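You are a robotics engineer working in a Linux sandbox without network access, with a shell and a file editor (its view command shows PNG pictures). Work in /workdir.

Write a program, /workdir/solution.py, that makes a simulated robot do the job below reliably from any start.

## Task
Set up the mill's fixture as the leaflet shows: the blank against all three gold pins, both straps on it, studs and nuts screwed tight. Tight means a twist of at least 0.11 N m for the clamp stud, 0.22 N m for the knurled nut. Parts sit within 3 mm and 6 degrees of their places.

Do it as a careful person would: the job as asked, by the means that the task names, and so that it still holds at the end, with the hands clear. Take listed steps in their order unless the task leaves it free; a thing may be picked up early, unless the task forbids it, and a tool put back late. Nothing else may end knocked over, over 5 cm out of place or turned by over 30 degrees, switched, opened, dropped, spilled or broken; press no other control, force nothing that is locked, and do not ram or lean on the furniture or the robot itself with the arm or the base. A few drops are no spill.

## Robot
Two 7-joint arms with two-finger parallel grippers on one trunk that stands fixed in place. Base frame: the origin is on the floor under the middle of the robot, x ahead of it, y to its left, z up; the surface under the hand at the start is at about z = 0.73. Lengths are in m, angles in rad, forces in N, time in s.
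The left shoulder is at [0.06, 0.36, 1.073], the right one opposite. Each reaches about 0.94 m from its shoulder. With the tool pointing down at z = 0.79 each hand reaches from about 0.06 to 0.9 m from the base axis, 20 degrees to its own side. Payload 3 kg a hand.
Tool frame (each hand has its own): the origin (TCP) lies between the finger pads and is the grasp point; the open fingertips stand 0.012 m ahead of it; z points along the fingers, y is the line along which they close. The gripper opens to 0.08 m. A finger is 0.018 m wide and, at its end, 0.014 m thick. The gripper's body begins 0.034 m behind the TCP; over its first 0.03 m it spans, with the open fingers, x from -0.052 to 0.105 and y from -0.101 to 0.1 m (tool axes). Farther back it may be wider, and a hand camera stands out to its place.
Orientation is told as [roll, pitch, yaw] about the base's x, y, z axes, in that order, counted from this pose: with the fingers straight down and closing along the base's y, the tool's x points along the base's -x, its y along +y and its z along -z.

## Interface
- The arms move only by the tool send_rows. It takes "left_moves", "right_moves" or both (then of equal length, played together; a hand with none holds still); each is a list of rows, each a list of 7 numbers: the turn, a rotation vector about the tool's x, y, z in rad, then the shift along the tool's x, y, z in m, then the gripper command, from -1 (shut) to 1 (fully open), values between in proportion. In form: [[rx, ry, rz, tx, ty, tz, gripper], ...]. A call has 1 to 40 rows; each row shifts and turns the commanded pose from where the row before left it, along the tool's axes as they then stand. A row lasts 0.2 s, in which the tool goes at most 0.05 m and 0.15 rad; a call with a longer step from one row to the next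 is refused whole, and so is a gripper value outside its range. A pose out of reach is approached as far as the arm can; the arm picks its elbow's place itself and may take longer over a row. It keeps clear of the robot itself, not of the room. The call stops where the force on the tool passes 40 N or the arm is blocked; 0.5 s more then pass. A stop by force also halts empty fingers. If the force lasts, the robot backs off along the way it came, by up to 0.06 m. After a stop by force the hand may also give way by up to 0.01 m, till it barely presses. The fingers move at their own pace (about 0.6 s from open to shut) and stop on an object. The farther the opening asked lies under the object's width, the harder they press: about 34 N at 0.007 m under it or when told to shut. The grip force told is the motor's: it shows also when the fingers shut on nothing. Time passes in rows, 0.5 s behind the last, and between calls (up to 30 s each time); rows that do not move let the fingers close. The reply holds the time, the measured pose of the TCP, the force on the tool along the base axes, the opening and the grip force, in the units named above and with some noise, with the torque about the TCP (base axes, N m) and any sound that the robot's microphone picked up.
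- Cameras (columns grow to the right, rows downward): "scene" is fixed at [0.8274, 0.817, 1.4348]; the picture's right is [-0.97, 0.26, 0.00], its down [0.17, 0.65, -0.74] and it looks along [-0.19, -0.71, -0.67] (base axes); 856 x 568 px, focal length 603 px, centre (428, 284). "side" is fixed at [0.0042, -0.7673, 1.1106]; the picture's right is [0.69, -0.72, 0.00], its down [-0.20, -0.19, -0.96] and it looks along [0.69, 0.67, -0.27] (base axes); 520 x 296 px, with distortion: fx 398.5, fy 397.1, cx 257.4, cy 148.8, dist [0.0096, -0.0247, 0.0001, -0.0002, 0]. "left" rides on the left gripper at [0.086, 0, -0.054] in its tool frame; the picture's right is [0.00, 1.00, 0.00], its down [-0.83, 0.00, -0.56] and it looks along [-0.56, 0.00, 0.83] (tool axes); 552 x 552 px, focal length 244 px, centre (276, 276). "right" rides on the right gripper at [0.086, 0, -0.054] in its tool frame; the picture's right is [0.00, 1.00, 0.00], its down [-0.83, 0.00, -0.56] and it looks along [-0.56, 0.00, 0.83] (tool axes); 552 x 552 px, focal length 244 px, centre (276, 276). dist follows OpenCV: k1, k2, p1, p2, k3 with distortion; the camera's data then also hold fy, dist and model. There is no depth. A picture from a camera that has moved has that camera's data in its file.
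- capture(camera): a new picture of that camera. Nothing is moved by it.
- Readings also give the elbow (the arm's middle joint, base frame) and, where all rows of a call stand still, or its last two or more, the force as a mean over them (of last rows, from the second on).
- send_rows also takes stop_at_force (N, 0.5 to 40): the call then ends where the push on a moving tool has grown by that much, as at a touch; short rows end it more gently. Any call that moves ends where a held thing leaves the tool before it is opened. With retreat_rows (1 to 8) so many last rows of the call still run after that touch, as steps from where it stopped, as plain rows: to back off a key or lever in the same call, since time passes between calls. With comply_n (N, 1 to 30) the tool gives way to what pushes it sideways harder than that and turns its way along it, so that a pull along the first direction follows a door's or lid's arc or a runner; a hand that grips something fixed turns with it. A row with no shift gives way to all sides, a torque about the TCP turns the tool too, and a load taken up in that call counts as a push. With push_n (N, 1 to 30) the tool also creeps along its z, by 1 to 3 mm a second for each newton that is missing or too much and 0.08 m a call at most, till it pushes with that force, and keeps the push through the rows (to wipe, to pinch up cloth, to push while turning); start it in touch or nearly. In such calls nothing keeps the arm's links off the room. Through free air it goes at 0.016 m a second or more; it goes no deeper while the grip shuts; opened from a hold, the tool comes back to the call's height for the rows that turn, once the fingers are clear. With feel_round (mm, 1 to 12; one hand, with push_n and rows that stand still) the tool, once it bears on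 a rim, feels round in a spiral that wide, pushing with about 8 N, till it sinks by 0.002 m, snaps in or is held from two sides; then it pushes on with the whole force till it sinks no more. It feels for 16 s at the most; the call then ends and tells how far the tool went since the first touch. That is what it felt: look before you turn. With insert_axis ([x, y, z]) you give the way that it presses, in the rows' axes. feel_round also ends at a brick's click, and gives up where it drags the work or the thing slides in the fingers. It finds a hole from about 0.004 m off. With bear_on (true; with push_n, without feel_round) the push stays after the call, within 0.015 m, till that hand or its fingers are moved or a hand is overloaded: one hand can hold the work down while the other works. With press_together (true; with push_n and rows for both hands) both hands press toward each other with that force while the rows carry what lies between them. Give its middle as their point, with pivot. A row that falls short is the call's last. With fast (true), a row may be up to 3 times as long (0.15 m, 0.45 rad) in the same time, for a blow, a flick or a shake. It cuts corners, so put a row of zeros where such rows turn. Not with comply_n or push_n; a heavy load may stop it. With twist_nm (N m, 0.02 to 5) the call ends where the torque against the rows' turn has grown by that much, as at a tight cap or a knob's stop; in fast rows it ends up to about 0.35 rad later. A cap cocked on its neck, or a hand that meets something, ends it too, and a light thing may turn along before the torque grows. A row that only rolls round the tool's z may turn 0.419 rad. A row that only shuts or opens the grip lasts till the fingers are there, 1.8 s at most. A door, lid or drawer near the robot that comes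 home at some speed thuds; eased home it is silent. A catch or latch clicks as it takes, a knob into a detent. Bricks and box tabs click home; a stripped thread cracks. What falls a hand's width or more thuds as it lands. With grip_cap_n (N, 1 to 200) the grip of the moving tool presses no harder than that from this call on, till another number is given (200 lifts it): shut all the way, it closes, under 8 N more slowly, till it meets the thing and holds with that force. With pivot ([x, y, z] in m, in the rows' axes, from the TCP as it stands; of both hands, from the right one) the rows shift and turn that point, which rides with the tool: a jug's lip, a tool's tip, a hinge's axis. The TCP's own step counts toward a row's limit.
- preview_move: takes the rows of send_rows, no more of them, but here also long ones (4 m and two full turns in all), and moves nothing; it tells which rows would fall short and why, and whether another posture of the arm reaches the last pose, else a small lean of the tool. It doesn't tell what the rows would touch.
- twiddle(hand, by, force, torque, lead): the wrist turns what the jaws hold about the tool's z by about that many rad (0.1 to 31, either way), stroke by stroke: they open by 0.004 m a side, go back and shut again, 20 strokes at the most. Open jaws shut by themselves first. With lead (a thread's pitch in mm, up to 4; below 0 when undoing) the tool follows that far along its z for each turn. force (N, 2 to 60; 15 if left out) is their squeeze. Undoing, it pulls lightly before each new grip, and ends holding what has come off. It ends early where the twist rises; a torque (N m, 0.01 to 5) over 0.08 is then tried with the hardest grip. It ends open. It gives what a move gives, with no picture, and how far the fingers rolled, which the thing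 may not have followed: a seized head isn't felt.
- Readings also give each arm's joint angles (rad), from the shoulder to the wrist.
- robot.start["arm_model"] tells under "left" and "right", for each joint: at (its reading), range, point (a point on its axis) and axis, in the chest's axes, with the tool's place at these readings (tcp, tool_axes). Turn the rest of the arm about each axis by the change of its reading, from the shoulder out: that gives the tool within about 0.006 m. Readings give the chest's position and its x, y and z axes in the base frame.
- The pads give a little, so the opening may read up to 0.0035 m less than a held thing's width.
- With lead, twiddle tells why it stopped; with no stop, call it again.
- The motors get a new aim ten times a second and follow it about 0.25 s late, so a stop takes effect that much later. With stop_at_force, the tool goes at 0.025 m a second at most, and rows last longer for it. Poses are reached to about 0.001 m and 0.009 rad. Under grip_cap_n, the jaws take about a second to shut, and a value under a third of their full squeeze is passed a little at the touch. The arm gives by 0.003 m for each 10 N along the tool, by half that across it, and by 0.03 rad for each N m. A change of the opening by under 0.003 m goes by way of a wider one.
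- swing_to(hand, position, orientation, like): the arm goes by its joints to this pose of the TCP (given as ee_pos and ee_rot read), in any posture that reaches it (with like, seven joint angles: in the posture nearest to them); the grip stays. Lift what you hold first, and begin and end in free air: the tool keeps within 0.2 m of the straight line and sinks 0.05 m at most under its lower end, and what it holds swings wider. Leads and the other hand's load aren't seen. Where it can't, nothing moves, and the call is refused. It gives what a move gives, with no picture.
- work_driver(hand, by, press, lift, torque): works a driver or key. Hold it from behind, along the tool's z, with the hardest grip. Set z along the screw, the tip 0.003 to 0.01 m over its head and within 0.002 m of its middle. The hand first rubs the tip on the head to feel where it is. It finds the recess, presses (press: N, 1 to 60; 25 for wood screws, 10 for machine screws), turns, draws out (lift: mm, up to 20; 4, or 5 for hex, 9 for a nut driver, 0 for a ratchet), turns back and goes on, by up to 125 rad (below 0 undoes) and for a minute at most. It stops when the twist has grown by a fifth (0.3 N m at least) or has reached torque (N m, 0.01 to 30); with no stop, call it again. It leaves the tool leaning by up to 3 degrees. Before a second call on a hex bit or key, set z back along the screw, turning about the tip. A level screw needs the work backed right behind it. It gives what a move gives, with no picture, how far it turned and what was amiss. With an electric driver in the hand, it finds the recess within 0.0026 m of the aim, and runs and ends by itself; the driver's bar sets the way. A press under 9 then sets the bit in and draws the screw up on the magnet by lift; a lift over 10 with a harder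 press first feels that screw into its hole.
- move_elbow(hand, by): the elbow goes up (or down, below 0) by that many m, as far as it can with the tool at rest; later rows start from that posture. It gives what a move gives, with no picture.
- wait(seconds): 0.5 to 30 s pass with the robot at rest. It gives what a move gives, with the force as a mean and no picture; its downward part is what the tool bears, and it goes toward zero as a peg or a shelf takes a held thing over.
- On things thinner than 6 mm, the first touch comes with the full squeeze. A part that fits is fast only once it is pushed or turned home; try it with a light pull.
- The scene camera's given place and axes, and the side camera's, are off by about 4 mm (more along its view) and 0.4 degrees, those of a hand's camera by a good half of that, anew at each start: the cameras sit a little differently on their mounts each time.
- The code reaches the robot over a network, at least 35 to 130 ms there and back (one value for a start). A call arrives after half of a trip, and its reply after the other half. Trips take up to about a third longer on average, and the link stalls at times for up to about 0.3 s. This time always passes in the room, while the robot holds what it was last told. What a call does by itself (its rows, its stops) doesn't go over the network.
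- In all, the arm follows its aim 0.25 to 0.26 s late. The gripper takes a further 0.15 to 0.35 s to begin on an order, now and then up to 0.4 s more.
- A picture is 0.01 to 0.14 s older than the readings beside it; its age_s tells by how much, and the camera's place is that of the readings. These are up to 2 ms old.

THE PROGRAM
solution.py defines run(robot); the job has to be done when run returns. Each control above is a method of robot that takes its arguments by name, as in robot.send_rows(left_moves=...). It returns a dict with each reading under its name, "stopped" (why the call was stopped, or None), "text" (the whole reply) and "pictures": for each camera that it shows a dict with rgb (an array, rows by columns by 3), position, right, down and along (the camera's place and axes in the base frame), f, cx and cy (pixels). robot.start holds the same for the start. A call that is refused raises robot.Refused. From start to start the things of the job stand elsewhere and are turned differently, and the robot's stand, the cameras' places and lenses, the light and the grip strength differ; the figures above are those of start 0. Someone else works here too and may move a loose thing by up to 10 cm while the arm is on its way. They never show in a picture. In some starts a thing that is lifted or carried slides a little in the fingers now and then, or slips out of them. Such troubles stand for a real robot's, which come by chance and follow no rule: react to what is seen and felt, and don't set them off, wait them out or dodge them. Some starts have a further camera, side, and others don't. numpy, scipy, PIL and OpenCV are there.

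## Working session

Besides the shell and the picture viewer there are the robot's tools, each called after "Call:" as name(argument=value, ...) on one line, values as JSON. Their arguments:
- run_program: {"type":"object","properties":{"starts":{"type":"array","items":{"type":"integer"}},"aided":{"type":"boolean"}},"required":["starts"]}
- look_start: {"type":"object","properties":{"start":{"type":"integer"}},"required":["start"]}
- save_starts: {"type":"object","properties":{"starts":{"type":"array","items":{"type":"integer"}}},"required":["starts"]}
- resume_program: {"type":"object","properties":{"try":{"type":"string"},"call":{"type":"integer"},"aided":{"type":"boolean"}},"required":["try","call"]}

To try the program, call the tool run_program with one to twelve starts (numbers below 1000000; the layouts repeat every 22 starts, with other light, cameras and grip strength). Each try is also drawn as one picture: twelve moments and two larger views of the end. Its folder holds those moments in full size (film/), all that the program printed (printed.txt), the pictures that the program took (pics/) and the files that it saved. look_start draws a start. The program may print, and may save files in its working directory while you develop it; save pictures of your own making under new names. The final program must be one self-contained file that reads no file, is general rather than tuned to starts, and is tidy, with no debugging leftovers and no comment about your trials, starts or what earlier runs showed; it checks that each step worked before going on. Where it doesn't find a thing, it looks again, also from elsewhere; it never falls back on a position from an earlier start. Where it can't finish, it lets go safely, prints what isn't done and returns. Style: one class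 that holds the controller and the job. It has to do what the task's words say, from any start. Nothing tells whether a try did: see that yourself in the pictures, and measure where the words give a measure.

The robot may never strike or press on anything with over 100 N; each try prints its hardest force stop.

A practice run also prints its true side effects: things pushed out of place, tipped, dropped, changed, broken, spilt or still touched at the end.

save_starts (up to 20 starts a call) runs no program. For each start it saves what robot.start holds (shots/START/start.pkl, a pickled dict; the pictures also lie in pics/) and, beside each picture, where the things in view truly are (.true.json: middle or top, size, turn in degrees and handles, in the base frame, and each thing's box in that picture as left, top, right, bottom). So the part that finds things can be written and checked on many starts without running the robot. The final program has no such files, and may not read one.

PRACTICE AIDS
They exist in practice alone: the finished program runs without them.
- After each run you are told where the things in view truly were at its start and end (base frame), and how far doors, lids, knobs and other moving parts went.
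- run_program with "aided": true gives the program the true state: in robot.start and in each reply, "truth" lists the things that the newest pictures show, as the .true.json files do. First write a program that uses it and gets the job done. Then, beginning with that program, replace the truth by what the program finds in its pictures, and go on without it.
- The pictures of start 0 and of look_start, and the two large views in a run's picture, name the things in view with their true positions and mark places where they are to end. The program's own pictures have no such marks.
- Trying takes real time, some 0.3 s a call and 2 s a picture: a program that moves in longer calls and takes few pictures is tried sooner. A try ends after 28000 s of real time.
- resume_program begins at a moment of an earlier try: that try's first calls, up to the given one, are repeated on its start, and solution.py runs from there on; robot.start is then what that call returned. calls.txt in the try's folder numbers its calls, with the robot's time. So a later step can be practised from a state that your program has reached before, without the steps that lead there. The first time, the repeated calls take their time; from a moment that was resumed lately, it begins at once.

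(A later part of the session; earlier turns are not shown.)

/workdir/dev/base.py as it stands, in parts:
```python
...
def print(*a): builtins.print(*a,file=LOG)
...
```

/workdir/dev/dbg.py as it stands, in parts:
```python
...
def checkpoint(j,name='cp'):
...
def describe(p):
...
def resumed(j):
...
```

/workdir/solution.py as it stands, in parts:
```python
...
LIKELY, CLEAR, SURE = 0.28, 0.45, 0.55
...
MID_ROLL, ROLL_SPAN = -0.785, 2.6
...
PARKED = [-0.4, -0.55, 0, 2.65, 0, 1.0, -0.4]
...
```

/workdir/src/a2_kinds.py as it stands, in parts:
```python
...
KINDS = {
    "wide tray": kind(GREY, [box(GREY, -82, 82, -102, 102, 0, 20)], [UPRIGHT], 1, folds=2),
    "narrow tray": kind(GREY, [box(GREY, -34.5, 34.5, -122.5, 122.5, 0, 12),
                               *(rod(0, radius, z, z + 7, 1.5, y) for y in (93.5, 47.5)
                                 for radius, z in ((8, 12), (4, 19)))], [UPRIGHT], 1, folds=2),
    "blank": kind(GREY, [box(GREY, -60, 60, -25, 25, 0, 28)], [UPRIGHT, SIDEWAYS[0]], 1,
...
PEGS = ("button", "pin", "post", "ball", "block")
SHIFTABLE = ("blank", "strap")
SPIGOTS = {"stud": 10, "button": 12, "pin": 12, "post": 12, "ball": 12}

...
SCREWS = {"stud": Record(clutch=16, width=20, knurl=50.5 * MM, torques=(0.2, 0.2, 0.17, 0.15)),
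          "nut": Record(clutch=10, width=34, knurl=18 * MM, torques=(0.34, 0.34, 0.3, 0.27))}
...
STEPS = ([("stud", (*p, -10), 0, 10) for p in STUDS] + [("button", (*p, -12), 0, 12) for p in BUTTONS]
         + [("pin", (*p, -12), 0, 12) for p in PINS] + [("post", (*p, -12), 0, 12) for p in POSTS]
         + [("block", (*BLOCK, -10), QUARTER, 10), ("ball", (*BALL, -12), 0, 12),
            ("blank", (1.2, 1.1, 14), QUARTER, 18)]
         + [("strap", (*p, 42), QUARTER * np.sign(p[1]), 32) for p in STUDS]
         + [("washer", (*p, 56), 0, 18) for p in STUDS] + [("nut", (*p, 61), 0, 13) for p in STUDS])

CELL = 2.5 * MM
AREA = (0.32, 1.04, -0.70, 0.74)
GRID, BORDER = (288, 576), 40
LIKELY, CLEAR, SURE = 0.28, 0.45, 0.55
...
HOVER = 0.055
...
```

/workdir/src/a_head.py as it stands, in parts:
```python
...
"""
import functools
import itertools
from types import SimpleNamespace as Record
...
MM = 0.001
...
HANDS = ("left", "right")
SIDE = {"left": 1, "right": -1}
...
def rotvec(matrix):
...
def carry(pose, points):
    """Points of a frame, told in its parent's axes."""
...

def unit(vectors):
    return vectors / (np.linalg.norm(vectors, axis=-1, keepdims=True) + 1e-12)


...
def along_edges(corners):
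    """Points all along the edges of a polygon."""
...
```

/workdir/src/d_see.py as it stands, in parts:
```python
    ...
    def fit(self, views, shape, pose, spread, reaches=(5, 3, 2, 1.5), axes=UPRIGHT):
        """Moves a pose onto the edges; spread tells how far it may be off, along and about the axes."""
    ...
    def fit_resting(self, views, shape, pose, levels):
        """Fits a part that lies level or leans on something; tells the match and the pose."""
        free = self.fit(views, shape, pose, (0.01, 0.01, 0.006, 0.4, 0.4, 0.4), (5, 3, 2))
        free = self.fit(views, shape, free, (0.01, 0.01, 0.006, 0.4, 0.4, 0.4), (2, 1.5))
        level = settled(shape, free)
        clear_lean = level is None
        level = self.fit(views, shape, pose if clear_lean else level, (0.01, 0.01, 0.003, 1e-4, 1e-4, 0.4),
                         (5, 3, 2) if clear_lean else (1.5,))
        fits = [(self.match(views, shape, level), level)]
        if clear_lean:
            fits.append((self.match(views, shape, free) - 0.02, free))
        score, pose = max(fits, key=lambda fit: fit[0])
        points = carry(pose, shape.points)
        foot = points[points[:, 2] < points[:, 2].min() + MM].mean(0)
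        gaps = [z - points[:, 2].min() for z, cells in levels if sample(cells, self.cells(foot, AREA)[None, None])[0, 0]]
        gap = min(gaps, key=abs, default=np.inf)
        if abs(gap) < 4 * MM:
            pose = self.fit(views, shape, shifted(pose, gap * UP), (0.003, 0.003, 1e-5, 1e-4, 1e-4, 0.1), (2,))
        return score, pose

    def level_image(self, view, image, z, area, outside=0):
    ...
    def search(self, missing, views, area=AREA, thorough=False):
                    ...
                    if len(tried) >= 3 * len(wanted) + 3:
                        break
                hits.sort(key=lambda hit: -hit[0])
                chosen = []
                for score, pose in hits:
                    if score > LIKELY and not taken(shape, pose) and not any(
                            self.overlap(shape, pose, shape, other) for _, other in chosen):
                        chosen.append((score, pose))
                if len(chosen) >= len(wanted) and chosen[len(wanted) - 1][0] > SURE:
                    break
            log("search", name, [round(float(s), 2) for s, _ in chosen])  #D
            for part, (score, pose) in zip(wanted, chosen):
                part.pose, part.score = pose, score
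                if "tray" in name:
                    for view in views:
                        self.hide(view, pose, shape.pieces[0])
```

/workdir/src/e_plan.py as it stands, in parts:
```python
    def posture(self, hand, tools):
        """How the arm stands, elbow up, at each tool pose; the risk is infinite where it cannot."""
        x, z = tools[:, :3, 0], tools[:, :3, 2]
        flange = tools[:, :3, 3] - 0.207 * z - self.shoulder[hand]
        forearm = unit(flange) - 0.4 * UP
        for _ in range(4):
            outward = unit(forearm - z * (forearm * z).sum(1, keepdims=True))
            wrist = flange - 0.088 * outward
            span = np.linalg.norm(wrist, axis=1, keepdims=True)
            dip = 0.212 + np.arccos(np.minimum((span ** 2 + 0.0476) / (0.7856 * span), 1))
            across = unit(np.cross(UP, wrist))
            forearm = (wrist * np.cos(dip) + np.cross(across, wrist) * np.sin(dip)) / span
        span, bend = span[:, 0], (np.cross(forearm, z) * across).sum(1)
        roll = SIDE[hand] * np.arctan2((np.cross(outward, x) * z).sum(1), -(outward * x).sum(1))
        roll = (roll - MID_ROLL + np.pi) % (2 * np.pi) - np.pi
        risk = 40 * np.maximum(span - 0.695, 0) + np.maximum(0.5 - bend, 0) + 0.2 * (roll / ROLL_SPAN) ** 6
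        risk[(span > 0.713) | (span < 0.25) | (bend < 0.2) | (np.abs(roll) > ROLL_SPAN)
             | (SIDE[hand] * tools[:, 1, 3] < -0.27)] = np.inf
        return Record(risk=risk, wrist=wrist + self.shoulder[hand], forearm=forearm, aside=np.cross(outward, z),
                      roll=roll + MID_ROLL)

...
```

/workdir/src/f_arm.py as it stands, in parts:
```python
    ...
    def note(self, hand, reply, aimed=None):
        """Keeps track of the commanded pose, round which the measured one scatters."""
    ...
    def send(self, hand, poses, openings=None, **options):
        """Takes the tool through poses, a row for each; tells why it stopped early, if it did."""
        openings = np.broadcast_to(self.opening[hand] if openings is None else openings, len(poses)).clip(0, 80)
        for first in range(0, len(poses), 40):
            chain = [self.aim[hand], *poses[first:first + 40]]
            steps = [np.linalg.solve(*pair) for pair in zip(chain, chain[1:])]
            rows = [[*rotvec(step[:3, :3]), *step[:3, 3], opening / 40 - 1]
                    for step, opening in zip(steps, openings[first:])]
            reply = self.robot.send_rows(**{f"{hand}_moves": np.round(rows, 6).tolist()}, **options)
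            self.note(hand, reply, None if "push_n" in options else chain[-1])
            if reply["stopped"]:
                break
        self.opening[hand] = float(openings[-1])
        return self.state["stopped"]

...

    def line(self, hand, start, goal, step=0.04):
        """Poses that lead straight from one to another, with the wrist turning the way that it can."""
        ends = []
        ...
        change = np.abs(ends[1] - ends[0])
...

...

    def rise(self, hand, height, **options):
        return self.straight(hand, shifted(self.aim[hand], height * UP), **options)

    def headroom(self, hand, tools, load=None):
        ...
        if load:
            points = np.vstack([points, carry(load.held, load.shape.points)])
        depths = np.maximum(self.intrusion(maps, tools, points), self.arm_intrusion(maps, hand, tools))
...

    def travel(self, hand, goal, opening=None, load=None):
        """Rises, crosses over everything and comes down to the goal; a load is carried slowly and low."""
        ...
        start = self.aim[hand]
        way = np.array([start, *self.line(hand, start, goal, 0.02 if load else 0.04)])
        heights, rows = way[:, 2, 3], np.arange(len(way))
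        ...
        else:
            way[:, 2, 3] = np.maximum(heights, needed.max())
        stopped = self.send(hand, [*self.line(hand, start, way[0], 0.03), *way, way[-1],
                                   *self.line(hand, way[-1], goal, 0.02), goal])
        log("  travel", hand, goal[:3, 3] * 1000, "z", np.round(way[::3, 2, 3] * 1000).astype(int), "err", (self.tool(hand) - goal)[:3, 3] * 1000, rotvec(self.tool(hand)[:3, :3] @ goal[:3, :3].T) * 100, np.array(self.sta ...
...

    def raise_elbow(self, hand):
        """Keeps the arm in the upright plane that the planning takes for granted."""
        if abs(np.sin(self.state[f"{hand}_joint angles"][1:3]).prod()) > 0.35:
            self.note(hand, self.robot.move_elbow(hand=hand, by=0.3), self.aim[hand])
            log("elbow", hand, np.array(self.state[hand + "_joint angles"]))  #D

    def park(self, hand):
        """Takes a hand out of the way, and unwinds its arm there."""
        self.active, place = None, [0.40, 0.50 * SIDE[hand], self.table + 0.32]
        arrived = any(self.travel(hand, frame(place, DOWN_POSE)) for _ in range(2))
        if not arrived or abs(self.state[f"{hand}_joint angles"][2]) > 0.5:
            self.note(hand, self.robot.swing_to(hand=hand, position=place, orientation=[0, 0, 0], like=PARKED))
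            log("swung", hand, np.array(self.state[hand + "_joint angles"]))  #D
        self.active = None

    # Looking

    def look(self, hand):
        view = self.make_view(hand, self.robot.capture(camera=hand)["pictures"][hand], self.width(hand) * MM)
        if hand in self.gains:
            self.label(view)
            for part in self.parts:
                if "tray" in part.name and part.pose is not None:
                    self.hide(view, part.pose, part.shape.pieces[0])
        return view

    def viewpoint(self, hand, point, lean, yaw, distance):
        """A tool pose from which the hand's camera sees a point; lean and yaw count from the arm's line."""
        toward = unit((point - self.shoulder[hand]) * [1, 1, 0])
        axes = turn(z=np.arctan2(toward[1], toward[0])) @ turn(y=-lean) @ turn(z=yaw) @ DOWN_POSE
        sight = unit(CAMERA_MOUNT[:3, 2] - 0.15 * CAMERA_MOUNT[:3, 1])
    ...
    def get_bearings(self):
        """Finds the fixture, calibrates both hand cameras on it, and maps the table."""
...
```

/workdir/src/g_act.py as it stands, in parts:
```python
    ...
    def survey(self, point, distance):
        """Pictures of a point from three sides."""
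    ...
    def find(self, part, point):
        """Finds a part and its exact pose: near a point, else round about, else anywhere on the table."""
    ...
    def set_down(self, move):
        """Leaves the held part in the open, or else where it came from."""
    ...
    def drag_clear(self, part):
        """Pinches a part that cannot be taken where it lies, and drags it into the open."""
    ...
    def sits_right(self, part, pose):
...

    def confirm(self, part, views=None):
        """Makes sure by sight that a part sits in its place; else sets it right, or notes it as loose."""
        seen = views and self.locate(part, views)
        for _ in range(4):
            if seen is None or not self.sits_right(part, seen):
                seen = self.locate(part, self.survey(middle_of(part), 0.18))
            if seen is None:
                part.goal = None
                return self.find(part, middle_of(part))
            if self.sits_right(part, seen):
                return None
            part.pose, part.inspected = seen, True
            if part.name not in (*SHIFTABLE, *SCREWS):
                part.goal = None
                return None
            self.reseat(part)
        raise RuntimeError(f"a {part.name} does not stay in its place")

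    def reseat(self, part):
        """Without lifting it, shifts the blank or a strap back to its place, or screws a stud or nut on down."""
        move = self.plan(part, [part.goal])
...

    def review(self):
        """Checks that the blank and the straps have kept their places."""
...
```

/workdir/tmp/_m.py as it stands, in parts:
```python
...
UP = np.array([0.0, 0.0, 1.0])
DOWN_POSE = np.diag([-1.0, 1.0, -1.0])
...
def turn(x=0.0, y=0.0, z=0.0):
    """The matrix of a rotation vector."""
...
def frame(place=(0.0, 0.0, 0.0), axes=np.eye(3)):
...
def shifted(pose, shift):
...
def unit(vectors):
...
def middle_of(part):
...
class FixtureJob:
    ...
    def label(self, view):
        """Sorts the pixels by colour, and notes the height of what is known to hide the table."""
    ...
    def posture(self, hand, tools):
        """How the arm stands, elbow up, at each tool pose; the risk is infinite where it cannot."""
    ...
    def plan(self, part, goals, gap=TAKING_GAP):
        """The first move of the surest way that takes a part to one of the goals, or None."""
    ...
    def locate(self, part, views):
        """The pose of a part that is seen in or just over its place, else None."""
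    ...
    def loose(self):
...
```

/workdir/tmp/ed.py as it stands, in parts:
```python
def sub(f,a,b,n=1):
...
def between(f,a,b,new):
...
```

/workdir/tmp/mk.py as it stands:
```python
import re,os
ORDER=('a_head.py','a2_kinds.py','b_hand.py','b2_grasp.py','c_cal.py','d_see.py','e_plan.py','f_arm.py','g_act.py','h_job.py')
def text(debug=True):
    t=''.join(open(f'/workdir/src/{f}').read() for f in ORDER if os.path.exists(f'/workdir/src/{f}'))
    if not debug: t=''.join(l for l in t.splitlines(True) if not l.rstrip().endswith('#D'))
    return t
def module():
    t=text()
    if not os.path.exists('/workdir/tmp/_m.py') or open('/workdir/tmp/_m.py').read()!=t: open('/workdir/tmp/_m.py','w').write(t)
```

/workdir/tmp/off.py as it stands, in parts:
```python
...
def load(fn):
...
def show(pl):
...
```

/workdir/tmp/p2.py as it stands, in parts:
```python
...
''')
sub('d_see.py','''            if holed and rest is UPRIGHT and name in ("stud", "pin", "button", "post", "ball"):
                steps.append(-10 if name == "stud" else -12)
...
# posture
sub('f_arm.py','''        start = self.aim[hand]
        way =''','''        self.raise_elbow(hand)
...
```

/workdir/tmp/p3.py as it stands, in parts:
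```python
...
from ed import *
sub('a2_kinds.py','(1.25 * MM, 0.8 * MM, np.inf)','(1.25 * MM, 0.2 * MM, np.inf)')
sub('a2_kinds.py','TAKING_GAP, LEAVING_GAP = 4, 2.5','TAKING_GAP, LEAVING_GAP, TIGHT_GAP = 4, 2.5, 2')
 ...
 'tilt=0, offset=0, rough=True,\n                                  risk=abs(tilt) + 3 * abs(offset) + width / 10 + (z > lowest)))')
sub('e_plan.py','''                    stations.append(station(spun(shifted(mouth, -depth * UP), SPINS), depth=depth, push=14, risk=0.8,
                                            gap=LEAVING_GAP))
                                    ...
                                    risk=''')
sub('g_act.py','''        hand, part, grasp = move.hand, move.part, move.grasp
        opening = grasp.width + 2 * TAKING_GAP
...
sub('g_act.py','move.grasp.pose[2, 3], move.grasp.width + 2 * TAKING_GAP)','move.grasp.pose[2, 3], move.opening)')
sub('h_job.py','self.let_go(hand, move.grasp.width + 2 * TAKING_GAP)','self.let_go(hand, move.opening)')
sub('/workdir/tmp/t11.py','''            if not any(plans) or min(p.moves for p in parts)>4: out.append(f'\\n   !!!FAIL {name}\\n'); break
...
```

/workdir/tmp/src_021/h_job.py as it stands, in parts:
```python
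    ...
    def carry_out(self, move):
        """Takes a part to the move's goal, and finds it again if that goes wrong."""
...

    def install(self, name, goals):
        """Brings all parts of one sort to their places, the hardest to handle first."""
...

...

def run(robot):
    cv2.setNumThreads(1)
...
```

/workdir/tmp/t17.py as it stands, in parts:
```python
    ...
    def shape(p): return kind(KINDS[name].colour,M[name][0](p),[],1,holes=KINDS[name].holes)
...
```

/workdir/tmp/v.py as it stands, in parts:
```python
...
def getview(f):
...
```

```bash
cd /workdir/tmp; export OMP_NUM_THREADS=1 OPENBLAS_NUM_THREADS=1; grep -E "travel right|elbow right|swung right" ../runs/022_start15/log.txt | tail -12 | head -6 | cut -c1-250; sed -n '513,516p' ../runs/022_start15/calls.txt; cat > t36.py <<'E'
from off import *
np.set_printoptions(precision=2,suppress=True,linewidth=200)
j=load(sorted(glob.glob('/workdir/runs/022_start15/*_cp.z'))[-1])
for p in [q for q in j.loose() if q.name=='strap']:
    m=j.plan(p,[j.goal(*STEPS[k]) for k in (13,14)]); print(show(m),m.source[:3,3])
    goal=shifted(m.source@m.grasp.pose,HOVER*UP); way=np.array([j.aim[m.hand],*j.line(m.hand,j.aim[m.hand],goal)])
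    a=j.posture(m.hand,way); print(len(way),a.roll,a.risk, j.posture(m.hand,np.array([m.source@m.grasp.pose])).roll)
j=load(sorted(glob.glob('/workdir/runs/022_start12/*_cp.z'))[-1])
for p in [q for q in j.loose() if q.name=='button']:
    m=j.plan(p,[j.goal(*STEPS[k]) for k in (2,3,4)]); print(show(m),m.source[:3,3])
    if m.risk>4:
        start=shifted(m.source@m.grasp.pose,.03*UP); goal=shifted(m.target@m.grasp.pose,.037*UP); way=np.array([start,*j.line(m.hand,start,goal,.02)])
        a=j.posture(m.hand,way); print(len(way),a.roll,a.risk)
E
python t36.py
```

```text
 472 1027.0  1276   56   travel right [502.09 -98.2  843.29] z [1049 1005  961  917  873] err [-0.49  0.2  -2.99] [-0.22 -0.36 -0.03] [ 0.31  0.31  0.21  2.35 -0.15  0.48 -1.17]
 474 1030.8  1281   56   travel right [ 515.59 -104.04  843.29] z [840 841 842 843] err [ 1.01 -0.16  1.11] [-0.32  0.16  0.07] [ 0.5   0.32  0.01  2.32 -0.01  0.51  0.  ]
 476 1034.7  1285   56   travel right [ 513.57 -118.61  843.29] z [844 844 844 843] err [-0.47 -1.09  0.41] [-0.85  0.14 -0.13] [ 0.71  0.3  -0.21  2.35  0.12  0.5   1.2 ]
 478 1039.1  1289   57   travel right [ 400.   -500.   1050.67] z [ 843  895  947  999 1051] err [-1.4   0.1   2.43] [-0.4  0.2 -0.2] [ 0.29 -0.68 -0.64  2.63 -0.43  1.12 -0.03]
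 479 1040.8  1291   57 elbow right [-0.31 -0.55 -0.08  2.65 -0.05  1.03 -0.35]
 516 1109.1  1395   59 elbow right [ 1.59  0.86 -1.31  2.53  1.51  0.82  2.07]
513 1100.1 s send_rows
514 1107.9 s send_rows
515 1109.1 s move_elbow
516 1110.8 s send_rows
strap:r 0.9/0.6 w30 t10/10 [ 0.51 -0.3   0.73]
23 [-0.39 -0.25 -0.1   0.04  0.18  0.32  0.46  0.6   0.74  0.88  1.01  1.15  1.28  1.41  1.54  1.66  1.78  1.9   2.    2.08  2.12  2.06  1.78] [0.   0.   0.   0.   0.   0.   0.   0.   0.01 0.01 0.02 0.04 0.1  0.16 0.24 0.32 0.41  inf  inf  inf  inf  inf  inf] [0.21]
strap:r 0.6/0.4 w30 t0/0 [ 0.63 -0.3   0.73]
23 [-0.39 -0.49 -0.59 -0.69 -0.8  -0.9  -1.01 -1.12 -1.22 -1.33 -1.44 -1.56 -1.67 -1.78 -1.89 -2.01 -2.12 -2.24 -2.36 -2.48 -2.59 -2.71 -2.83] [0.   0.   0.   0.   0.   0.   0.   0.   0.   0.   0.   0.   0.   0.   0.   0.   0.   0.01 0.01 0.02 0.04 0.05 0.07] [-2.83]
button:l 0.7/0.4 w18 t0/0 [0.52 0.28 0.73]
button:r 0.4/0.4 w18 t0/0 [0.58 0.14 0.73]
button:l 4.6/1.6 w18 t52/38 [0.67 0.34 0.76]
18 [-0.58 -0.52 -0.47 -0.41 -0.35 -0.3  -0.24 -0.19 -0.13 -0.08 -0.02  0.04  0.1   0.18  0.32  0.9   2.36 -3.13] [0.   0.   0.   0.   0.   0.   0.   0.   0.   0.01 0.07 0.13 0.2  0.28  inf  inf  inf 0.21]
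```

```bash
cd /workdir/tmp; export OMP_NUM_THREADS=1 OPENBLAS_NUM_THREADS=1; cat > t37.py <<'E'
from off import *
np.set_printoptions(precision=2,suppress=True,linewidth=200)
j=load(sorted(glob.glob('/workdir/runs/022_start15/*_cp.z'))[-1])
def bend(h,T):
    a=j.posture(h,T); ac=unit(np.cross(UP,a.wrist-j.shoulder[h])); return (np.cross(a.forearm,T[:,:3,2])*ac).sum(1)
zs=np.arange(.74,1.08,.04); print('z   ',zs)
for pitch in (0,.17,-.17):
  for r in (.3,.35,.4,.45,.5,.55,.6):
    T=np.array([frame((.06+r,-.36,z),turn(y=pitch)@DOWN_POSE) for z in zs]); print(pitch,r,bend('right',T))
p=[q for q in j.loose() if q.name=='strap'][0]; m=j.plan(p,[j.goal(*STEPS[k]) for k in (13,14)])
T=np.array([shifted(m.source@m.grasp.pose,h*UP) for h in np.arange(0,.2,.02)]); print(T[0,:3,2],bend('right',T),j.posture('right',T).roll)
import pickle
s=pickle.load(open(sorted(glob.glob('/workdir/shots/*/start.pkl'))[0],'rb')); print(s['arm_model']['right']['range'])
E
python t37.py
```

```text
z    [0.74 0.78 0.82 0.86 0.9  0.94 0.98 1.02 1.06]
0 0.3 [0.2  0.28 0.16 0.34 0.51 0.65 0.77 0.85 0.91]
0 0.35 [0.3  0.08 0.21 0.36 0.5  0.62 0.73 0.81 0.88]
0 0.4 [0.06 0.16 0.27 0.39 0.51 0.61 0.71 0.79 0.86]
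0 0.45 [0.15 0.24 0.34 0.44 0.53 0.63 0.71 0.79 0.85]
0 0.5 [0.25 0.32 0.4  0.49 0.57 0.65 0.73 0.79 0.85]
0 0.55 [0.34 0.41 0.47 0.55 0.62 0.69 0.75 0.81 0.87]
0 0.6 [0.44 0.49 0.55 0.61 0.67 0.73 0.79 0.84 0.89]
0.17 0.3 [0.13 0.26 0.4  0.54 0.67 0.78 0.86 0.92 0.96]
0.17 0.35 [0.23 0.34 0.45 0.56 0.67 0.76 0.84 0.9  0.95]
0.17 0.4 [0.32 0.41 0.5  0.6  0.69 0.77 0.84 0.89 0.94]
0.17 0.45 [0.41 0.48 0.56 0.64 0.71 0.78 0.85 0.9  0.94]
0.17 0.5 [0.49 0.55 0.62 0.69 0.75 0.81 0.86 0.91 0.95]
0.17 0.55 [0.57 0.63 0.68 0.74 0.79 0.84 0.89 0.92 0.96]
0.17 0.6 [0.66 0.7  0.74 0.79 0.83 0.88 0.91 0.95 0.97]
-0.17 0.3 [-0.01  0.09  0.19  0.09  0.31  0.5   0.65  0.76  0.84]
-0.17 0.35 [0.08 0.17 0.26 0.1  0.27 0.43 0.57 0.69 0.78]
-0.17 0.4 [0.18 0.25 0.01 0.14 0.28 0.42 0.54 0.65 0.74]
-0.17 0.45 [0.27 0.34 0.08 0.19 0.31 0.42 0.53 0.63 0.72]
-0.17 0.5 [0.37 0.06 0.15 0.25 0.35 0.45 0.55 0.63 0.71]
-0.17 0.55 [0.08 0.15 0.23 0.31 0.4  0.49 0.57 0.65 0.73]
-0.17 0.6 [0.18 0.24 0.31 0.39 0.46 0.54 0.61 0.68 0.75]
[ 0.16  0.08 -0.98] [0.26 0.26 0.2  0.12 0.12 0.17 0.22 0.28 0.34 0.4 ] [ 0.21  0.53  1.2   1.96 -3.9  -3.76 -3.69 -3.65 -3.62 -3.6 ]
[[-2.86234, 2.86234], [-1.72788, 1.72788], [-2.86234, 2.86234], [0.10472, 3.03687], [-2.86234, 2.86234], [-0.57596, 3.12414], [-3.64774, 2.07694]]
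```

```bash
cd /workdir; for s in 4 13; do W=150 tmp/L 022_start$s "MOVE strap" | grep -E "strap|squared|LOST|left the" | head -24; echo; done; grep -h -E "RESEAT|SET DOWN|DRAG|SLID" runs/022*/log.txt | cut -c24-150
```

```text
438 926.9 MOVE strap right final risk 0.60 grasp 0.38 30 [ 0. 0. 17.] tilts [0. 0.] from [ 565.33 -412.39 730.15] to [664.89 73.12 832.15] shift [0. 0
441 937.2 hover strap score 0.76 moved [ 1.74 -0.03 -0. ] 1.83
447 950.4 held strap edges 0.60 0.61 shift [-0.1 -0.08 0.12] turn 0.39 w 30.00
453 959.0 placed strap 1 edges [0.76] off [ 0.25 -1.15 -0. ] 0.27
453 959.0 MOVE strap right final risk 0.61 grasp 0.38 30 [ 0. 0. 17.] tilts [0. 0.] from [ 591.2 -315.96 730.15] to [ 664.55 -112.88 832.15] shift [0.
455 964.1 hover strap score 0.80 moved [0.08 0.18 0. ] 0.34
461 974.9 held strap edges 0.34 0.64 shift [-0.26 -0.03 -0.91] turn 1.05 w 29.90
467 983.4 placed strap 1 edges [0.75] off [ 0.81 -0.22 -0. ] -0.25
501 1039.8 placed strap 3 edges [0.64] off [ 0.71 -1.25 -0. ] 0.16
501 1039.8 placed strap 3 edges [0.66] off [ 0.59 -1.2 0. ] -0.17
507 1052.3 .. send_rows {'stop_at_force': 15} | stopped in row 2 (right hand): the held thing left the tool; the commanded pose is now the measured on
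521 1084.3 placed strap 3 edges [0.63] off [ 0.8 -1.39 -0. ] 0.21
521 1084.3 placed strap 3 edges [0.69] off [ 0.77 -1.16 0. ] -0.25
528 1098.0 .. send_rows {} | stopped in row 15 (right hand): the held thing left the tool; the commanded pose is now the measured one
528 1101.6 LOST nut
554 1158.1 placed strap 3 edges [0.62] off [ 0.78 -1.34 -0. ] 0.17
554 1158.1 placed strap 3 edges [0.66] off [ 0.64 -1.07 0. ] -0.22
620 1319.9 placed strap 3 edges [0.52] off [ 0.73 -1.2 -0. ] 0.07
620 1319.9 placed strap 3 edges [0.68] off [ 0.53 -1.22 0. ] -0.01
679 1461.5 placed strap 3 edges [0.52] off [ 0.73 -1.41 -0. ] -0.14
679 1461.5 placed strap 3 edges [0.52] off [ 0.49 -0.98 0. ] 0.10

408 855.9 MOVE strap right final risk 0.74 grasp 0.38 30 [ 0. 0. 17.5] tilts [0. 0.] from [ 599.87 -296.78 730.68] to [714.6 -63.34 832.68] shift [0. 
411 868.9 hover strap score 0.80 moved [-0.01 -0.04 -0. ] 0.23
417 879.9 held strap edges 0.55 0.66 shift [-0.39 -0.01 -0.44] turn 1.18 w 29.90
423 888.5 placed strap 1 edges [0.73] off [ 0.32 0.05 -0. ] -0.13
423 888.5 MOVE strap right final risk 1.16 grasp 0.56 30 [-1.22 0. 16.89] tilts [10. 10.] from [ 598.89 -433.2 730.68] to [714.97 122.66 832.68] shift
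425 893.5 hover strap score 0.78 moved [-0.11 0.72 -0. ] 0.95
430 899.9 .. send_rows {} | stopped in row 20 (right hand): the held thing left the tool; the commanded pose is now the measured one
430 904.4 LOST strap
438 919.6 search strap []
438 919.6 inspect strap [ 650.41 -190.78 760.68] 0.04 -> 0 None strays []
444 933.3 search strap [0.81, 0.36]
444 933.3 inspect strap [ 650.41 -190.78 760.68] 0.16 -> 0.81 [ 643.42 -263.16 737.68] tilt 0 strays []
450 948.0 search strap [0.81]
450 948.0 inspect strap [ 643.42 -263.16 737.68] 0.04 -> 0.81 [ 643.73 -262.49 737.68] tilt 0 strays []
450 948.0 MOVE strap right final risk 1.11 grasp 0.56 30 [-1.22 0. 16.89] tilts [10. 10.] from [ 643.73 -262.49 730.68] to [714.97 122.66 832.68] shif
452 956.4 hover strap score 0.81 moved [-1.19 0.08 -0. ] 1.21
458 968.7 held strap edges 0.54 0.67 shift [-0.9 -0.02 -0.06] turn 0.09 w 29.90
464 977.4 placed strap 1 edges [0.67] off [ 0.02 -0.57 -0. ] -0.03
498 1035.0 placed strap 3 edges [0.67] off [ 0.32 -0.66 -0. ] 0.09
498 1035.0 placed strap 3 edges [0.64] off [ 0.51 -1.37 -0. ] -0.09
556 1174.5 placed strap 3 edges [0.51] off [ 0.29 -0.99 -0. ] 0.37
556 1174.5 placed strap 3 edges [0.63] off [ 0.42 -1.38 -0. ] -0.30
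570 1208.3 placed strap 3 edges [0.5] off [ 0.34 -0.74 -0. ] 0.29
570 1208.3 placed strap 3 edges [0.6] off [ 0.4 -0.47 -0. ] -0.14

held strap edges 0.07 0.64 shift [1.09 0.   2.91] turn 0.28 w 29.80 SLID
SET DOWN strap [437.5  195.   730.44]
SET DOWN button [539.    18.76 739.21]
DRAG post ('left', np.float64(1.6969285964087586), 22, array([ 0., 45.,  0.]))
held blank edges 0.15 0.70 shift [-10.63  -0.01   0.8 ] turn 0.00 w 49.90 SLID
SET DOWN blank [ 505.   -110.    730.67]
DRAG blank ('right', np.float64(6.739189136284047), 70, array([-45.,   0.,   0.]))
held block edges 0.14 0.82 shift [-1.74  0.01  5.04] turn 0.54 w 41.70 SLID
SET DOWN block [502.5  115.   730.15]
```

```bash
cd /workdir/tmp; export OMP_NUM_THREADS=1 OPENBLAS_NUM_THREADS=1; cp -r ../src src_022; cat > e.py <<'E'
from ed import *
sub('e_plan.py','''        span, bend = span[:, 0], (np.cross(forearm, z) * across).sum(1)
''','''        span, bend = span[:, 0], np.minimum((np.cross(forearm, z) * across).sum(1), (outward * forearm).sum(1))
''')
sub('e_plan.py','''                      roll=roll + MID_ROLL)''','''                      roll=roll + MID_ROLL, bend=bend)''')
sub('f_arm.py','''        for first in range(0, len(poses), 40):''','''        for first in range(0, max(len(poses) - 1, 1), 39):''')
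sub('f_arm.py','''            if reply["stopped"]:
                break
        self.opening''','''            if reply["stopped"] or np.abs(self.aim[hand] - chain[-1]).max() > 0.025:
                break
        self.opening''')
between('f_arm.py','    def line(self','    def rise(','''    def crossing(self, hand, start, goal, step):
        """Poses from one to another along a straight line, on which the wrist stays bent and rolls evenly."""
        ends, poses = self.posture(hand, np.array([start, goal])), np.linspace(start, goal, 1000)
        pointing, inward = poses[:, :3, 2].copy(), unit((self.shoulder[hand] - poses[:, :3, 3]) * [1, 1, 0])
        for bow in np.arange(0, 1, 0.1):
            z = unit(pointing + bow * inward * np.sin(np.linspace(0, np.pi, len(poses)))[:, None])
            y = unit(np.cross(z, [1, 0, 0]))
            poses[:, :3, :3] = np.stack([np.cross(y, z), y, z], axis=2)
            arm = self.posture(hand, poses)
            if arm.bend.min() > min(0.4, ends.bend.min() - 0.02):
                break
        rolls = SIDE[hand] * (arm.roll - np.linspace(*ends.roll, len(poses)))
        poses[:, :3, :3] = poses[:, :3, :3] @ Rotation.from_rotvec(rolls[:, None] * UP).as_matrix()
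        change = np.diff(poses, axis=0, prepend=poses[:1])
        rows = np.cumsum(np.maximum(np.linalg.norm(change[:, :3, 3], axis=1) / step,
                                    np.linalg.norm(change[:, :3, :3], axis=(1, 2)) / np.sqrt(2) / 0.13))
        return poses[np.searchsorted(rows, np.linspace(0, rows[-1], int(rows[-1]) + 2))]

    def straight(self, hand, goal, step=0.02, **options):
        return self.send(hand, line(self.aim[hand], goal, step), **options)

''')
sub('a_head.py','''def unit(vectors):''','''def line(start, goal, step):
    """Poses that lead straight from one to another in steps that a row can make."""
    shift, rotation = (goal - start)[:3, 3], rotvec(goal[:3, :3] @ start[:3, :3].T)
    count = int(max(np.linalg.norm(shift) / step, np.linalg.norm(rotation) / 0.13)) + 1
    return [frame(start[:3, 3] + share * shift, turn(*share * rotation) @ start[:3, :3])
            for share in np.arange(1, count + 1) / count]


def unit(vectors):''')
sub('f_arm.py','''way = np.array([start, *self.line(hand, start, goal, 0.02 if load else 0.04)])''','''way = self.crossing(hand, start, goal, 0.02 if load else 0.04)''')
sub('f_arm.py','''        stopped = self.send(hand, [*self.line(hand, start, way[0], 0.03), *way, way[-1],
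                                   *self.line(hand, way[-1], goal, 0.02), goal])''','''        stopped = self.send(hand, [*line(start, way[0], 0.03), *way, way[-1], *line(way[-1], goal, 0.02), goal])''')
between('f_arm.py','    def raise_elbow','    # Looking','''    def raise_elbow(self, hand):
        """Keeps the arm in the upright plane that the planning takes for granted."""
        def slant():
            return abs(np.sin(self.state[f"{hand}_joint angles"][1:3]).prod())

        if slant() > 0.35:
            self.note(hand, self.robot.move_elbow(hand=hand, by=0.3), self.aim[hand])
            log("elbow", hand, np.array(self.state[hand + "_joint angles"]))  #D
        if slant() > 0.55:
            self.unwind(hand)

    def unwind(self, hand):
        """Swings an arm high above the table into its resting posture."""
        self.rise(hand, max(self.table + 0.3 - self.aim[hand][2, 3], 0))
        place = self.parking(hand)[:3, 3].tolist()
        self.note(hand, self.robot.swing_to(hand=hand, position=place, orientation=[0, 0, 0], like=PARKED))
        log("swung", hand, np.array(self.state[hand + "_joint angles"]))  #D

    def parking(self, hand):
        return frame((0.40, 0.50 * SIDE[hand], self.table + 0.32), DOWN_POSE)

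    def park(self, hand):
        """Takes a hand out of the way."""
        self.active = None
        arrived = any(self.travel(hand, self.parking(hand)) for _ in range(2))
        if not arrived or abs(self.state[f"{hand}_joint angles"][2]) > 0.5:
            self.unwind(hand)
        self.active = None

''')
sub('d_see.py','''        if abs(gap) < 4 * MM:
            pose = self.fit(views, shape, shifted(pose, gap * UP), (0.003, 0.003, 1e-5, 1e-4, 1e-4, 0.1), (2,))
        return score, pose
''','''        if abs(gap) > 4 * MM:
            return score - 0.15 if foot[2] > self.table else 0.0, pose
        return score, self.fit(views, shape, shifted(pose, gap * UP), (0.003, 0.003, 1e-5, 1e-4, 1e-4, 0.1), (2,))
''')
sub('d_see.py','''                if len(chosen) >= len(wanted) and chosen[len(wanted) - 1][0] > SURE:''','''                if not thorough and len(chosen) >= len(wanted) and chosen[len(wanted) - 1][0] > SURE:''')
E
python e.py; python build.py; grep -n "self.line" ../solution.py; cat > t38.py <<'E'
from off import *
np.set_printoptions(precision=2,suppress=True,linewidth=200)
j=load(sorted(glob.glob('/workdir/runs/022_start15/*_cp.z'))[-1])
rng=np.random.default_rng(0)
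def rand(h):
    while True:
        T=frame((rng.uniform(.4,.9),SIDE[h]*rng.uniform(-.25,.6),rng.uniform(.76,1.0)),turn(*rng.normal(0,.4,2),0)@turn(z=rng.uniform(-4,4))@DOWN_POSE)
        if j.posture(h,T[None]).risk[0]<1 and T[2,2]<-.45 and abs(T[2,1])<.45: return T
res=[]; t=time.time()
for k in range(600):
    h=HANDS[k%2]; a,b=rand(h),rand(h); w=j.crossing(h,a,b,.04); arm=j.posture(h,w)
    st=[np.linalg.solve(p,q) for p,q in zip(w,w[1:])]
    res.append((len(w),max(np.linalg.norm(rotvec(s[:3,:3])) for s in st),max(np.linalg.norm(s[:3,3]) for s in st),np.abs(w[0]-a).max()+np.abs(w[-1]-b).max(),-arm.bend.min(),np.abs(arm.roll-MID_ROLL).max(),w[:,2,2].max()))
res=np.array(res); print(res.max(0).round(3),(res[:,4]>-.2).sum(),(time.time()-t)/600)
print(len(j.crossing(h,a,a,.04)))
E
python t38.py
```

```text
1679 lines
[52.    0.14  0.04  0.   -0.2   2.6  -0.47] 0 0.004846051136652629
2
```

```bash
cd /workdir/tmp; export OMP_NUM_THREADS=1 OPENBLAS_NUM_THREADS=1; cat > t39.py <<'E'
from off import *
import v as V, os, g, _m
np.set_printoptions(precision=1,suppress=True)
_m.keep_view=lambda *a,**k:None
L=[]; _m.log=lambda *a:L.append(a)
for run in sorted(glob.glob('/workdir/runs/022_*')):
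    cps=sorted(glob.glob(run+'/*_cp.z'))
    j=load(cps[-1]); fl=sorted(glob.glob(run+'/*_placed_blank.pkl'))
    for f in fl[:1]:
        n=int(os.path.basename(f)[:4]); fs=sorted(q for q in glob.glob(f'{run}/*_survey.pkl') if int(os.path.basename(q)[:4])<=n)[-3:]
        vs=[]
        for q in fs:
            v,d=V.getview(q); j.label(v); vs.append(v)
        out=[]
        for p in j.parts:
            if p.name in ('stud','post','block','ball','pin'):
                L.clear(); s=j.locate(p,vs); a=L[0]; out.append(f"{p.name[:2]} {max(a[4]):.2f}/{np.linalg.norm(a[6]):.1f}")
        print(run[-7:],*out)
E
python t39.py
```

```text
start10 bl 0.83/0.7 po 0.70/0.6 po 0.71/0.2 pi 0.44/1.0 pi 0.53/0.7 pi 0.40/0.2 st 0.60/0.4 st 0.60/0.5 ba 0.63/0.4
start11 bl 0.85/0.7 po 0.72/0.4 po 0.80/0.3 pi 0.46/0.8 pi 0.47/1.0 pi 0.53/1.1 st 0.69/0.6 st 0.58/0.4 ba 0.66/0.2
start13 bl 0.47/2.7 po 0.75/0.6 po 0.73/0.6 pi 0.58/1.2 pi 0.40/1.7 pi 0.38/1.9 st 0.67/0.6 st 0.62/0.3 ba 0.69/0.4
start14 bl 0.84/0.4 po 0.72/0.7 po 0.71/0.8 pi 0.46/0.5 pi 0.44/0.5 pi 0.51/1.3 st 0.59/0.6 st 0.63/0.6 ba 0.68/0.7
start15 bl 0.82/0.8 po 0.72/0.9 po 0.72/0.6 pi 0.44/1.1 pi 0.42/1.2 pi 0.56/0.9 st 0.63/0.5 st 0.61/0.4 ba 0.68/0.5
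start16 bl 0.82/1.0 po 0.73/0.4 po 0.79/0.4 pi 0.46/1.0 pi 0.60/1.1 pi 0.44/1.5 st 0.61/0.2 st 0.71/0.5 ba 0.68/0.4
start17 bl 0.83/0.6 po 0.76/0.2 po 0.72/0.3 pi 0.47/0.7 pi 0.43/0.2 pi 0.49/0.9 st 0.63/0.2 st 0.62/0.2 ba 0.73/0.2
start19 bl 0.82/0.8 po 0.64/0.4 po 0.84/0.5 pi 0.39/0.3 pi 0.45/0.4 pi 0.42/0.4 st 0.56/0.3 st 0.62/0.4 ba 0.64/0.5
_start4 bl 0.83/0.5 po 0.82/0.6 po 0.71/0.4 pi 0.45/1.1 pi 0.55/0.9 pi 0.45/0.7 st 0.69/0.6 st 0.57/0.2 ba 0.69/0.5
_start5 bl 0.83/0.7 po 0.83/0.3 po 0.72/0.2 pi 0.41/1.5 pi 0.44/1.6 pi 0.57/0.5 st 0.58/0.2 st 0.64/0.3 ba 0.67/0.5
_start8 bl 0.81/0.7 po 0.71/0.8 po 0.73/0.7 pi 0.49/1.5 pi 0.48/0.4 pi 0.44/0.4 st 0.64/0.6 st 0.61/0.6 ba 0.70/0.8
```

```bash
cd /workdir/tmp; export OMP_NUM_THREADS=1 OPENBLAS_NUM_THREADS=1; cat > e.py <<'E'
from ed import *
between('g_act.py','    def confirm(','    def reseat(','''    def confirm(self, part, views=None):
        """Makes sure by sight that a part sits in its place; else sets it right, or notes it as loose."""
        seen, goal = views and self.locate(part, views), part.goal
        for _ in range(4):
            if seen is None or not self.sits_right(part, seen):
                seen = self.locate(part, self.survey(middle_of(part), 0.18))
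            if seen is not None and self.sits_right(part, seen):
                return
            if seen is None or part.name in PEGS:
                self.find(part, middle_of(part))
            else:
                part.pose, part.inspected = seen, True
            distance = np.linalg.norm((part.pose - goal.poses[0])[:3, 3])
            if not (part.name in SHIFTABLE and distance < 0.012 or part.name in SCREWS and seen is not None):
                part.goal = None
                return
            self.reseat(part)
        raise RuntimeError(f"a {part.name} does not stay in its place")

''')
between('g_act.py','    def review(',None,'''    def review(self, names):
        """Checks that the parts of these sorts have kept their places."""
        views = self.survey(self.fixture[:3, 3] + 0.045 * UP, 0.2)
        for part in self.parts:
            if part.name in names:
                self.confirm(part, views)
''')
between('h_job.py','    def install(','def run(robot)','''    def due(self):
        """The sort of part that the leaflet asks for next, or None."""
        loose = {part.name for part in self.loose()}
        return next((name for name, *_ in STEPS if name in loose), None)

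    def advance(self, name):
        """Makes one move with a loose part of this sort, the hardest to handle first."""
        loose = [part for part in self.loose() if part.name == name]
        for part in loose:
            if part.pose is None:
                self.find(part, None)
            elif not part.inspected and (part.score < CLEAR or part.pose[2, 2] < 0.999):
                self.find(part, middle_of(part))
        goals = [self.goal(*step) for step in STEPS if step[0] == name]
        free = [goal for goal in goals
                if not any(part.goal and np.array_equal(part.goal.poses, goal.poses) for part in self.parts)]
        moves = [move for part in loose if (move := self.plan(part, free))]
        if moves:
            self.carry_out(max(moves, key=lambda move: move.risk))
        elif not loose[0].inspected:
            self.find(loose[0], middle_of(loose[0]))
        else:
            self.drag_clear(loose[0])

    def assemble(self):
        """Follows the leaflet step by step, and goes back to a step that turns out not to have held."""
        tries = {name: 8 + 6 * shape.count for name, shape in KINDS.items()}
        while True:
            checkpoint(self)  #D
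            if self.due() in REVIEWS:
                self.review(REVIEWS[self.due()])
            name = self.due()
            if name is None:
                return
            if tries[name] == 0:
                raise RuntimeError(f"a {name} does not go into its place")
            tries[name] -= 1
            self.advance(name)

    def work(self):
        try:
            resumed(self)  #D
            self.get_bearings()
            for p in self.parts: log(p.name, *describe(p), p.score)  #D
            self.assemble()
            print("The fixture is set up.")
            log("DONE")  #D
        except (RuntimeError, self.robot.Refused) as trouble:
            log("TROUBLE", trouble)  #D
            loose = ", ".join(part.name for part in self.loose()) or "nothing"
            print(f"Not finished: {trouble}. Still loose: {loose}.")
        with contextlib.suppress(self.robot.Refused):
            if self.carrying:
                self.set_down(self.carrying)
            if self.active:
                self.park(self.active)


''')
sub('a_head.py','import functools\n','import contextlib\nimport functools\n')
sub('a2_kinds.py','''
CELL = 2.5 * MM''','''
# What is looked over before the blank, before each nut and at the end.
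REVIEWS = {"blank": ("stud", *PEGS), "nut": SHIFTABLE, None: SHIFTABLE}

CELL = 2.5 * MM''')
sub('a2_kinds.py','"post": 12, "ball": 12}','"post": 12, "ball": 12, "block": 10}')
sub('f_arm.py','carry(load.held, load.shape.points)])','carry(load.held, along_edges(load.shape.points))])')
E
python e.py; python build.py; python -c "import mk; mk.module()"; cat t11.py; time python t11.py $(seq 0 10) > o1.txt 2>&1 & cd /workdir/tmp; export OMP_NUM_THREADS=1 OPENBLAS_NUM_THREADS=1; sleep 3; python t11.py $(seq 11 21) > o2.txt 2>&1; wait; cut -c1-420 o1.txt o2.txt
```

```text
1696 lines
from t5 import *
np.set_printoptions(precision=0)
def light(s):
    j=FixtureJob.__new__(FixtureJob); j.shoulder={h:np.array([.06,.36*SIDE[h],1.073]) for h in HANDS}
    j.mount,j.plate=cal[s]
    j.fixture=frame((j.plate['left'][:3,3]+j.plate['right'][:3,3])/2,j.plate['left'][:3,:3]); j.table=j.fixture[2,3]-PLATE_HEIGHT
    j.bench,j.covered,j.clutter=pickle.load(open(f'maps{s}.pkl','rb'))
    j.parts=[Record(name=n,shape=KINDS[n],pose=p,score=sc,moves=0,done=False,goal=None,misses=[]) for n,p,sc in pickle.load(open(f'found{s}.pkl','rb'))]
    return j
def tilt(T): return np.degrees(np.arccos(-T[2,2]))
if __name__=='__main__':
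 for s in map(int,sys.argv[1:]):
    j=light(s); t=time.time(); out=[]
    for name,steps in itertools.groupby(STEPS,lambda s:s[0]):
        goals=[j.goal(*st) for st in steps]
        while goals:
            parts=[p for p in j.parts if p.name==name and not p.done]
            plans=[j.plan(p,goals) for p in parts]
            if not any(plans) and parts[0].moves<4 and (d:=j.plan_drag(parts[0])):
                parts[0].pose=shifted(parts[0].pose,d.shift); parts[0].moves+=1; out.append(f'{name}>DRAG:{d.hand[0]} {d.risk:.1f} w{d.grasp.width} t{tilt(d.source@d.grasp.pose):.0f} {d.shift[:2]*1000};'); continue
            if not any(plans) or min(p.moves for p in parts)>6: out.append(f'\n   !!!FAIL {name}\n'); break
            pl=max((p for p in plans if p),key=lambda p:p.risk)
            pl.part.pose=pl.target; pl.part.moves+=1
            if pl.goal.final: pl.part.done=True; goals=[g for g in goals if g.poses is not pl.goal.poses]
            if pl.risk>1.6 or not pl.goal.final or pl.part.moves>1 and name!='nut':
                out.append(f"{name}{'' if pl.goal.final else '>RELAY'}:{pl.hand[0]} {pl.risk:.1f}/{pl.grasp.risk:.1f} w{pl.grasp.width} t{tilt(pl.source@pl.grasp.pose):.0f}/{tilt(pl.target@pl.grasp.pose):.0f}"+(f" sh{np.linalg.norm(pl.shift)*1000:.0f}" if pl.shift.any() else '')+' drop'*(pl.goal.drop==5*MM)+' hole'*(pl.goal.depth>0 and not pl.goal.final)+' tight'*(pl.opening-pl.grasp.width<5)+';')
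    print(s,'%.0fs'%(time.time()-t),*out,flush=True)
0 15s pin>RELAY:l 6.7/1.3 w16 t15/15; pin>RELAY:r 3.5/1.4 w16 t30/60; pin:l 0.2/0.0 w16 t0/0; block>RELAY:r 4.8/1.2 w42 t30/30; block:r 0.2/0.2 w42 t0/0; washer>DRAG:r 3.1 w26 t0 [ -0. -45.]; washer:r 2.1/0.6 w26 t1/10; nut>RELAY:r 1.4/0.0 w34 t0/0;
1 3s blank:r 1.9/1.0 w50 t30/30; nut>RELAY:r 2.9/0.8 w34 t7/10;
2 6s ball>RELAY:l 6.1/1.3 w18 t2/0; ball:r 3.3/1.6 w18 t30/60 drop; nut>RELAY:r 1.4/0.0 w34 t0/0;
3 11s button>RELAY:l 7.4/1.3 w18 t4/0; button:l 3.9/1.6 w18 t52/38 drop; block>RELAY:r 4.0/1.2 w42 t45/45; block:r 0.2/0.2 w42 t0/0;
4 7s ball>RELAY:l 6.5/1.4 w18 t15/15; ball:r 3.3/1.6 w18 t30/60 drop; blank>RELAY:l 1.7/0.4 w50 t0/0; blank:l 0.1/0.1 w50 t0/0;
5 4s washer:r 1.7/0.3 w26 t0/0; nut>RELAY:r 2.6/0.9 w34 t20/38; nut>RELAY:r 2.0/0.5 w34 t5/20;
6 12s block>RELAY:r 7.4/1.4 w42 t15/15; block>RELAY:r 4.2/1.7 w42 t30/60; block:r 0.2/0.2 w42 t0/0; ball:l 2.8/1.2 w18 t38/38 drop; blank>RELAY:l 2.6/0.8 w50 t0/0 sh15; blank:l 0.1/0.1 w50 t0/0; nut>RELAY:r 1.5/0.0 w34 t0/0;
7 27s button>DRAG:l 2.5 w18 t29 [23. 10.]; button>RELAY:l 6.9/1.3 w18 t16/15; button:r 3.5/1.6 w18 t52/38 drop; block>RELAY:r 7.1/1.8 w42 t15/15; block>RELAY:l 3.7/1.7 w42 t52/38; block:l 0.2/0.2 w42 t0/0; strap:r 1.7/1.0 w30 t20/20; nut>RELAY:r 1.4/0.0 w34 t0/0;
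8 7s block>RELAY:r 8.4/2.1 w42 t15/15; block>RELAY:r 4.3/1.7 w42 t30/60; block:r 0.2/0.2 w42 t0/0; nut>RELAY:r 1.4/0.0 w34 t0/0;
9 5s blank:l 2.0/0.4 w50 t10/10;
10 3s nut>RELAY:r 1.3/0.0 w34 t0/0;
11 6s blank:l 2.1/0.4 w50 t0/0; washer:r 1.7/0.3 w26 t0/0;
12 9s post>RELAY:l 4.6/1.3 w20 t16/15; post:r 1.7/1.2 w20 t38/52; nut>RELAY:r 1.8/0.5 w34 t20/20;
13 8s block>RELAY:r 7.3/1.3 w42 t15/15; block>RELAY:r 4.3/1.7 w42 t30/60; block:r 0.2/0.2 w42 t0/0; nut>RELAY:r 1.5/0.0 w34 t0/0;
14 7s blank>RELAY:l 2.0/0.7 w50 t0/0; blank:l 0.1/0.1 w50 t0/0; nut>RELAY:r 1.5/0.0 w34 t0/0;
15 12s post>RELAY:l 5.0/1.5 w20 t16/15 sh6; post:l 1.6/1.2 w20 t38/52; washer:r 1.7/0.3 w26 t0/0; nut>RELAY:r 1.5/0.0 w34 t0/0;
16 7s post:l 2.4/1.3 w20 t30/60;
17 5s button:l 3.6/1.9 w18 t45/45 drop; nut>RELAY:r 1.5/0.0 w34 t0/0;
18 7s
19 11s button:l 1.6/1.0 w18 t17/10; post:l 2.8/2.0 w20 t30/60; blank>RELAY:r 3.0/1.3 w50 t20/20; blank:r 0.2/0.1 w50 t0/0;
20 6s button:l 3.2/1.4 w18 t38/38; nut>RELAY:r 1.4/0.0 w34 t0/0;
21 10s button:l 1.8/1.0 w18 t10/10 sh3; block>DRAG:l 5.9 w46 t0 [ 32. -32.]; block:r 2.1/1.1 w42 t10/10; nut>RELAY:r 1.4/0.0 w34 t0/0;
real	1m39.488s
user	1m36.809s
sys	0m1.854s
```

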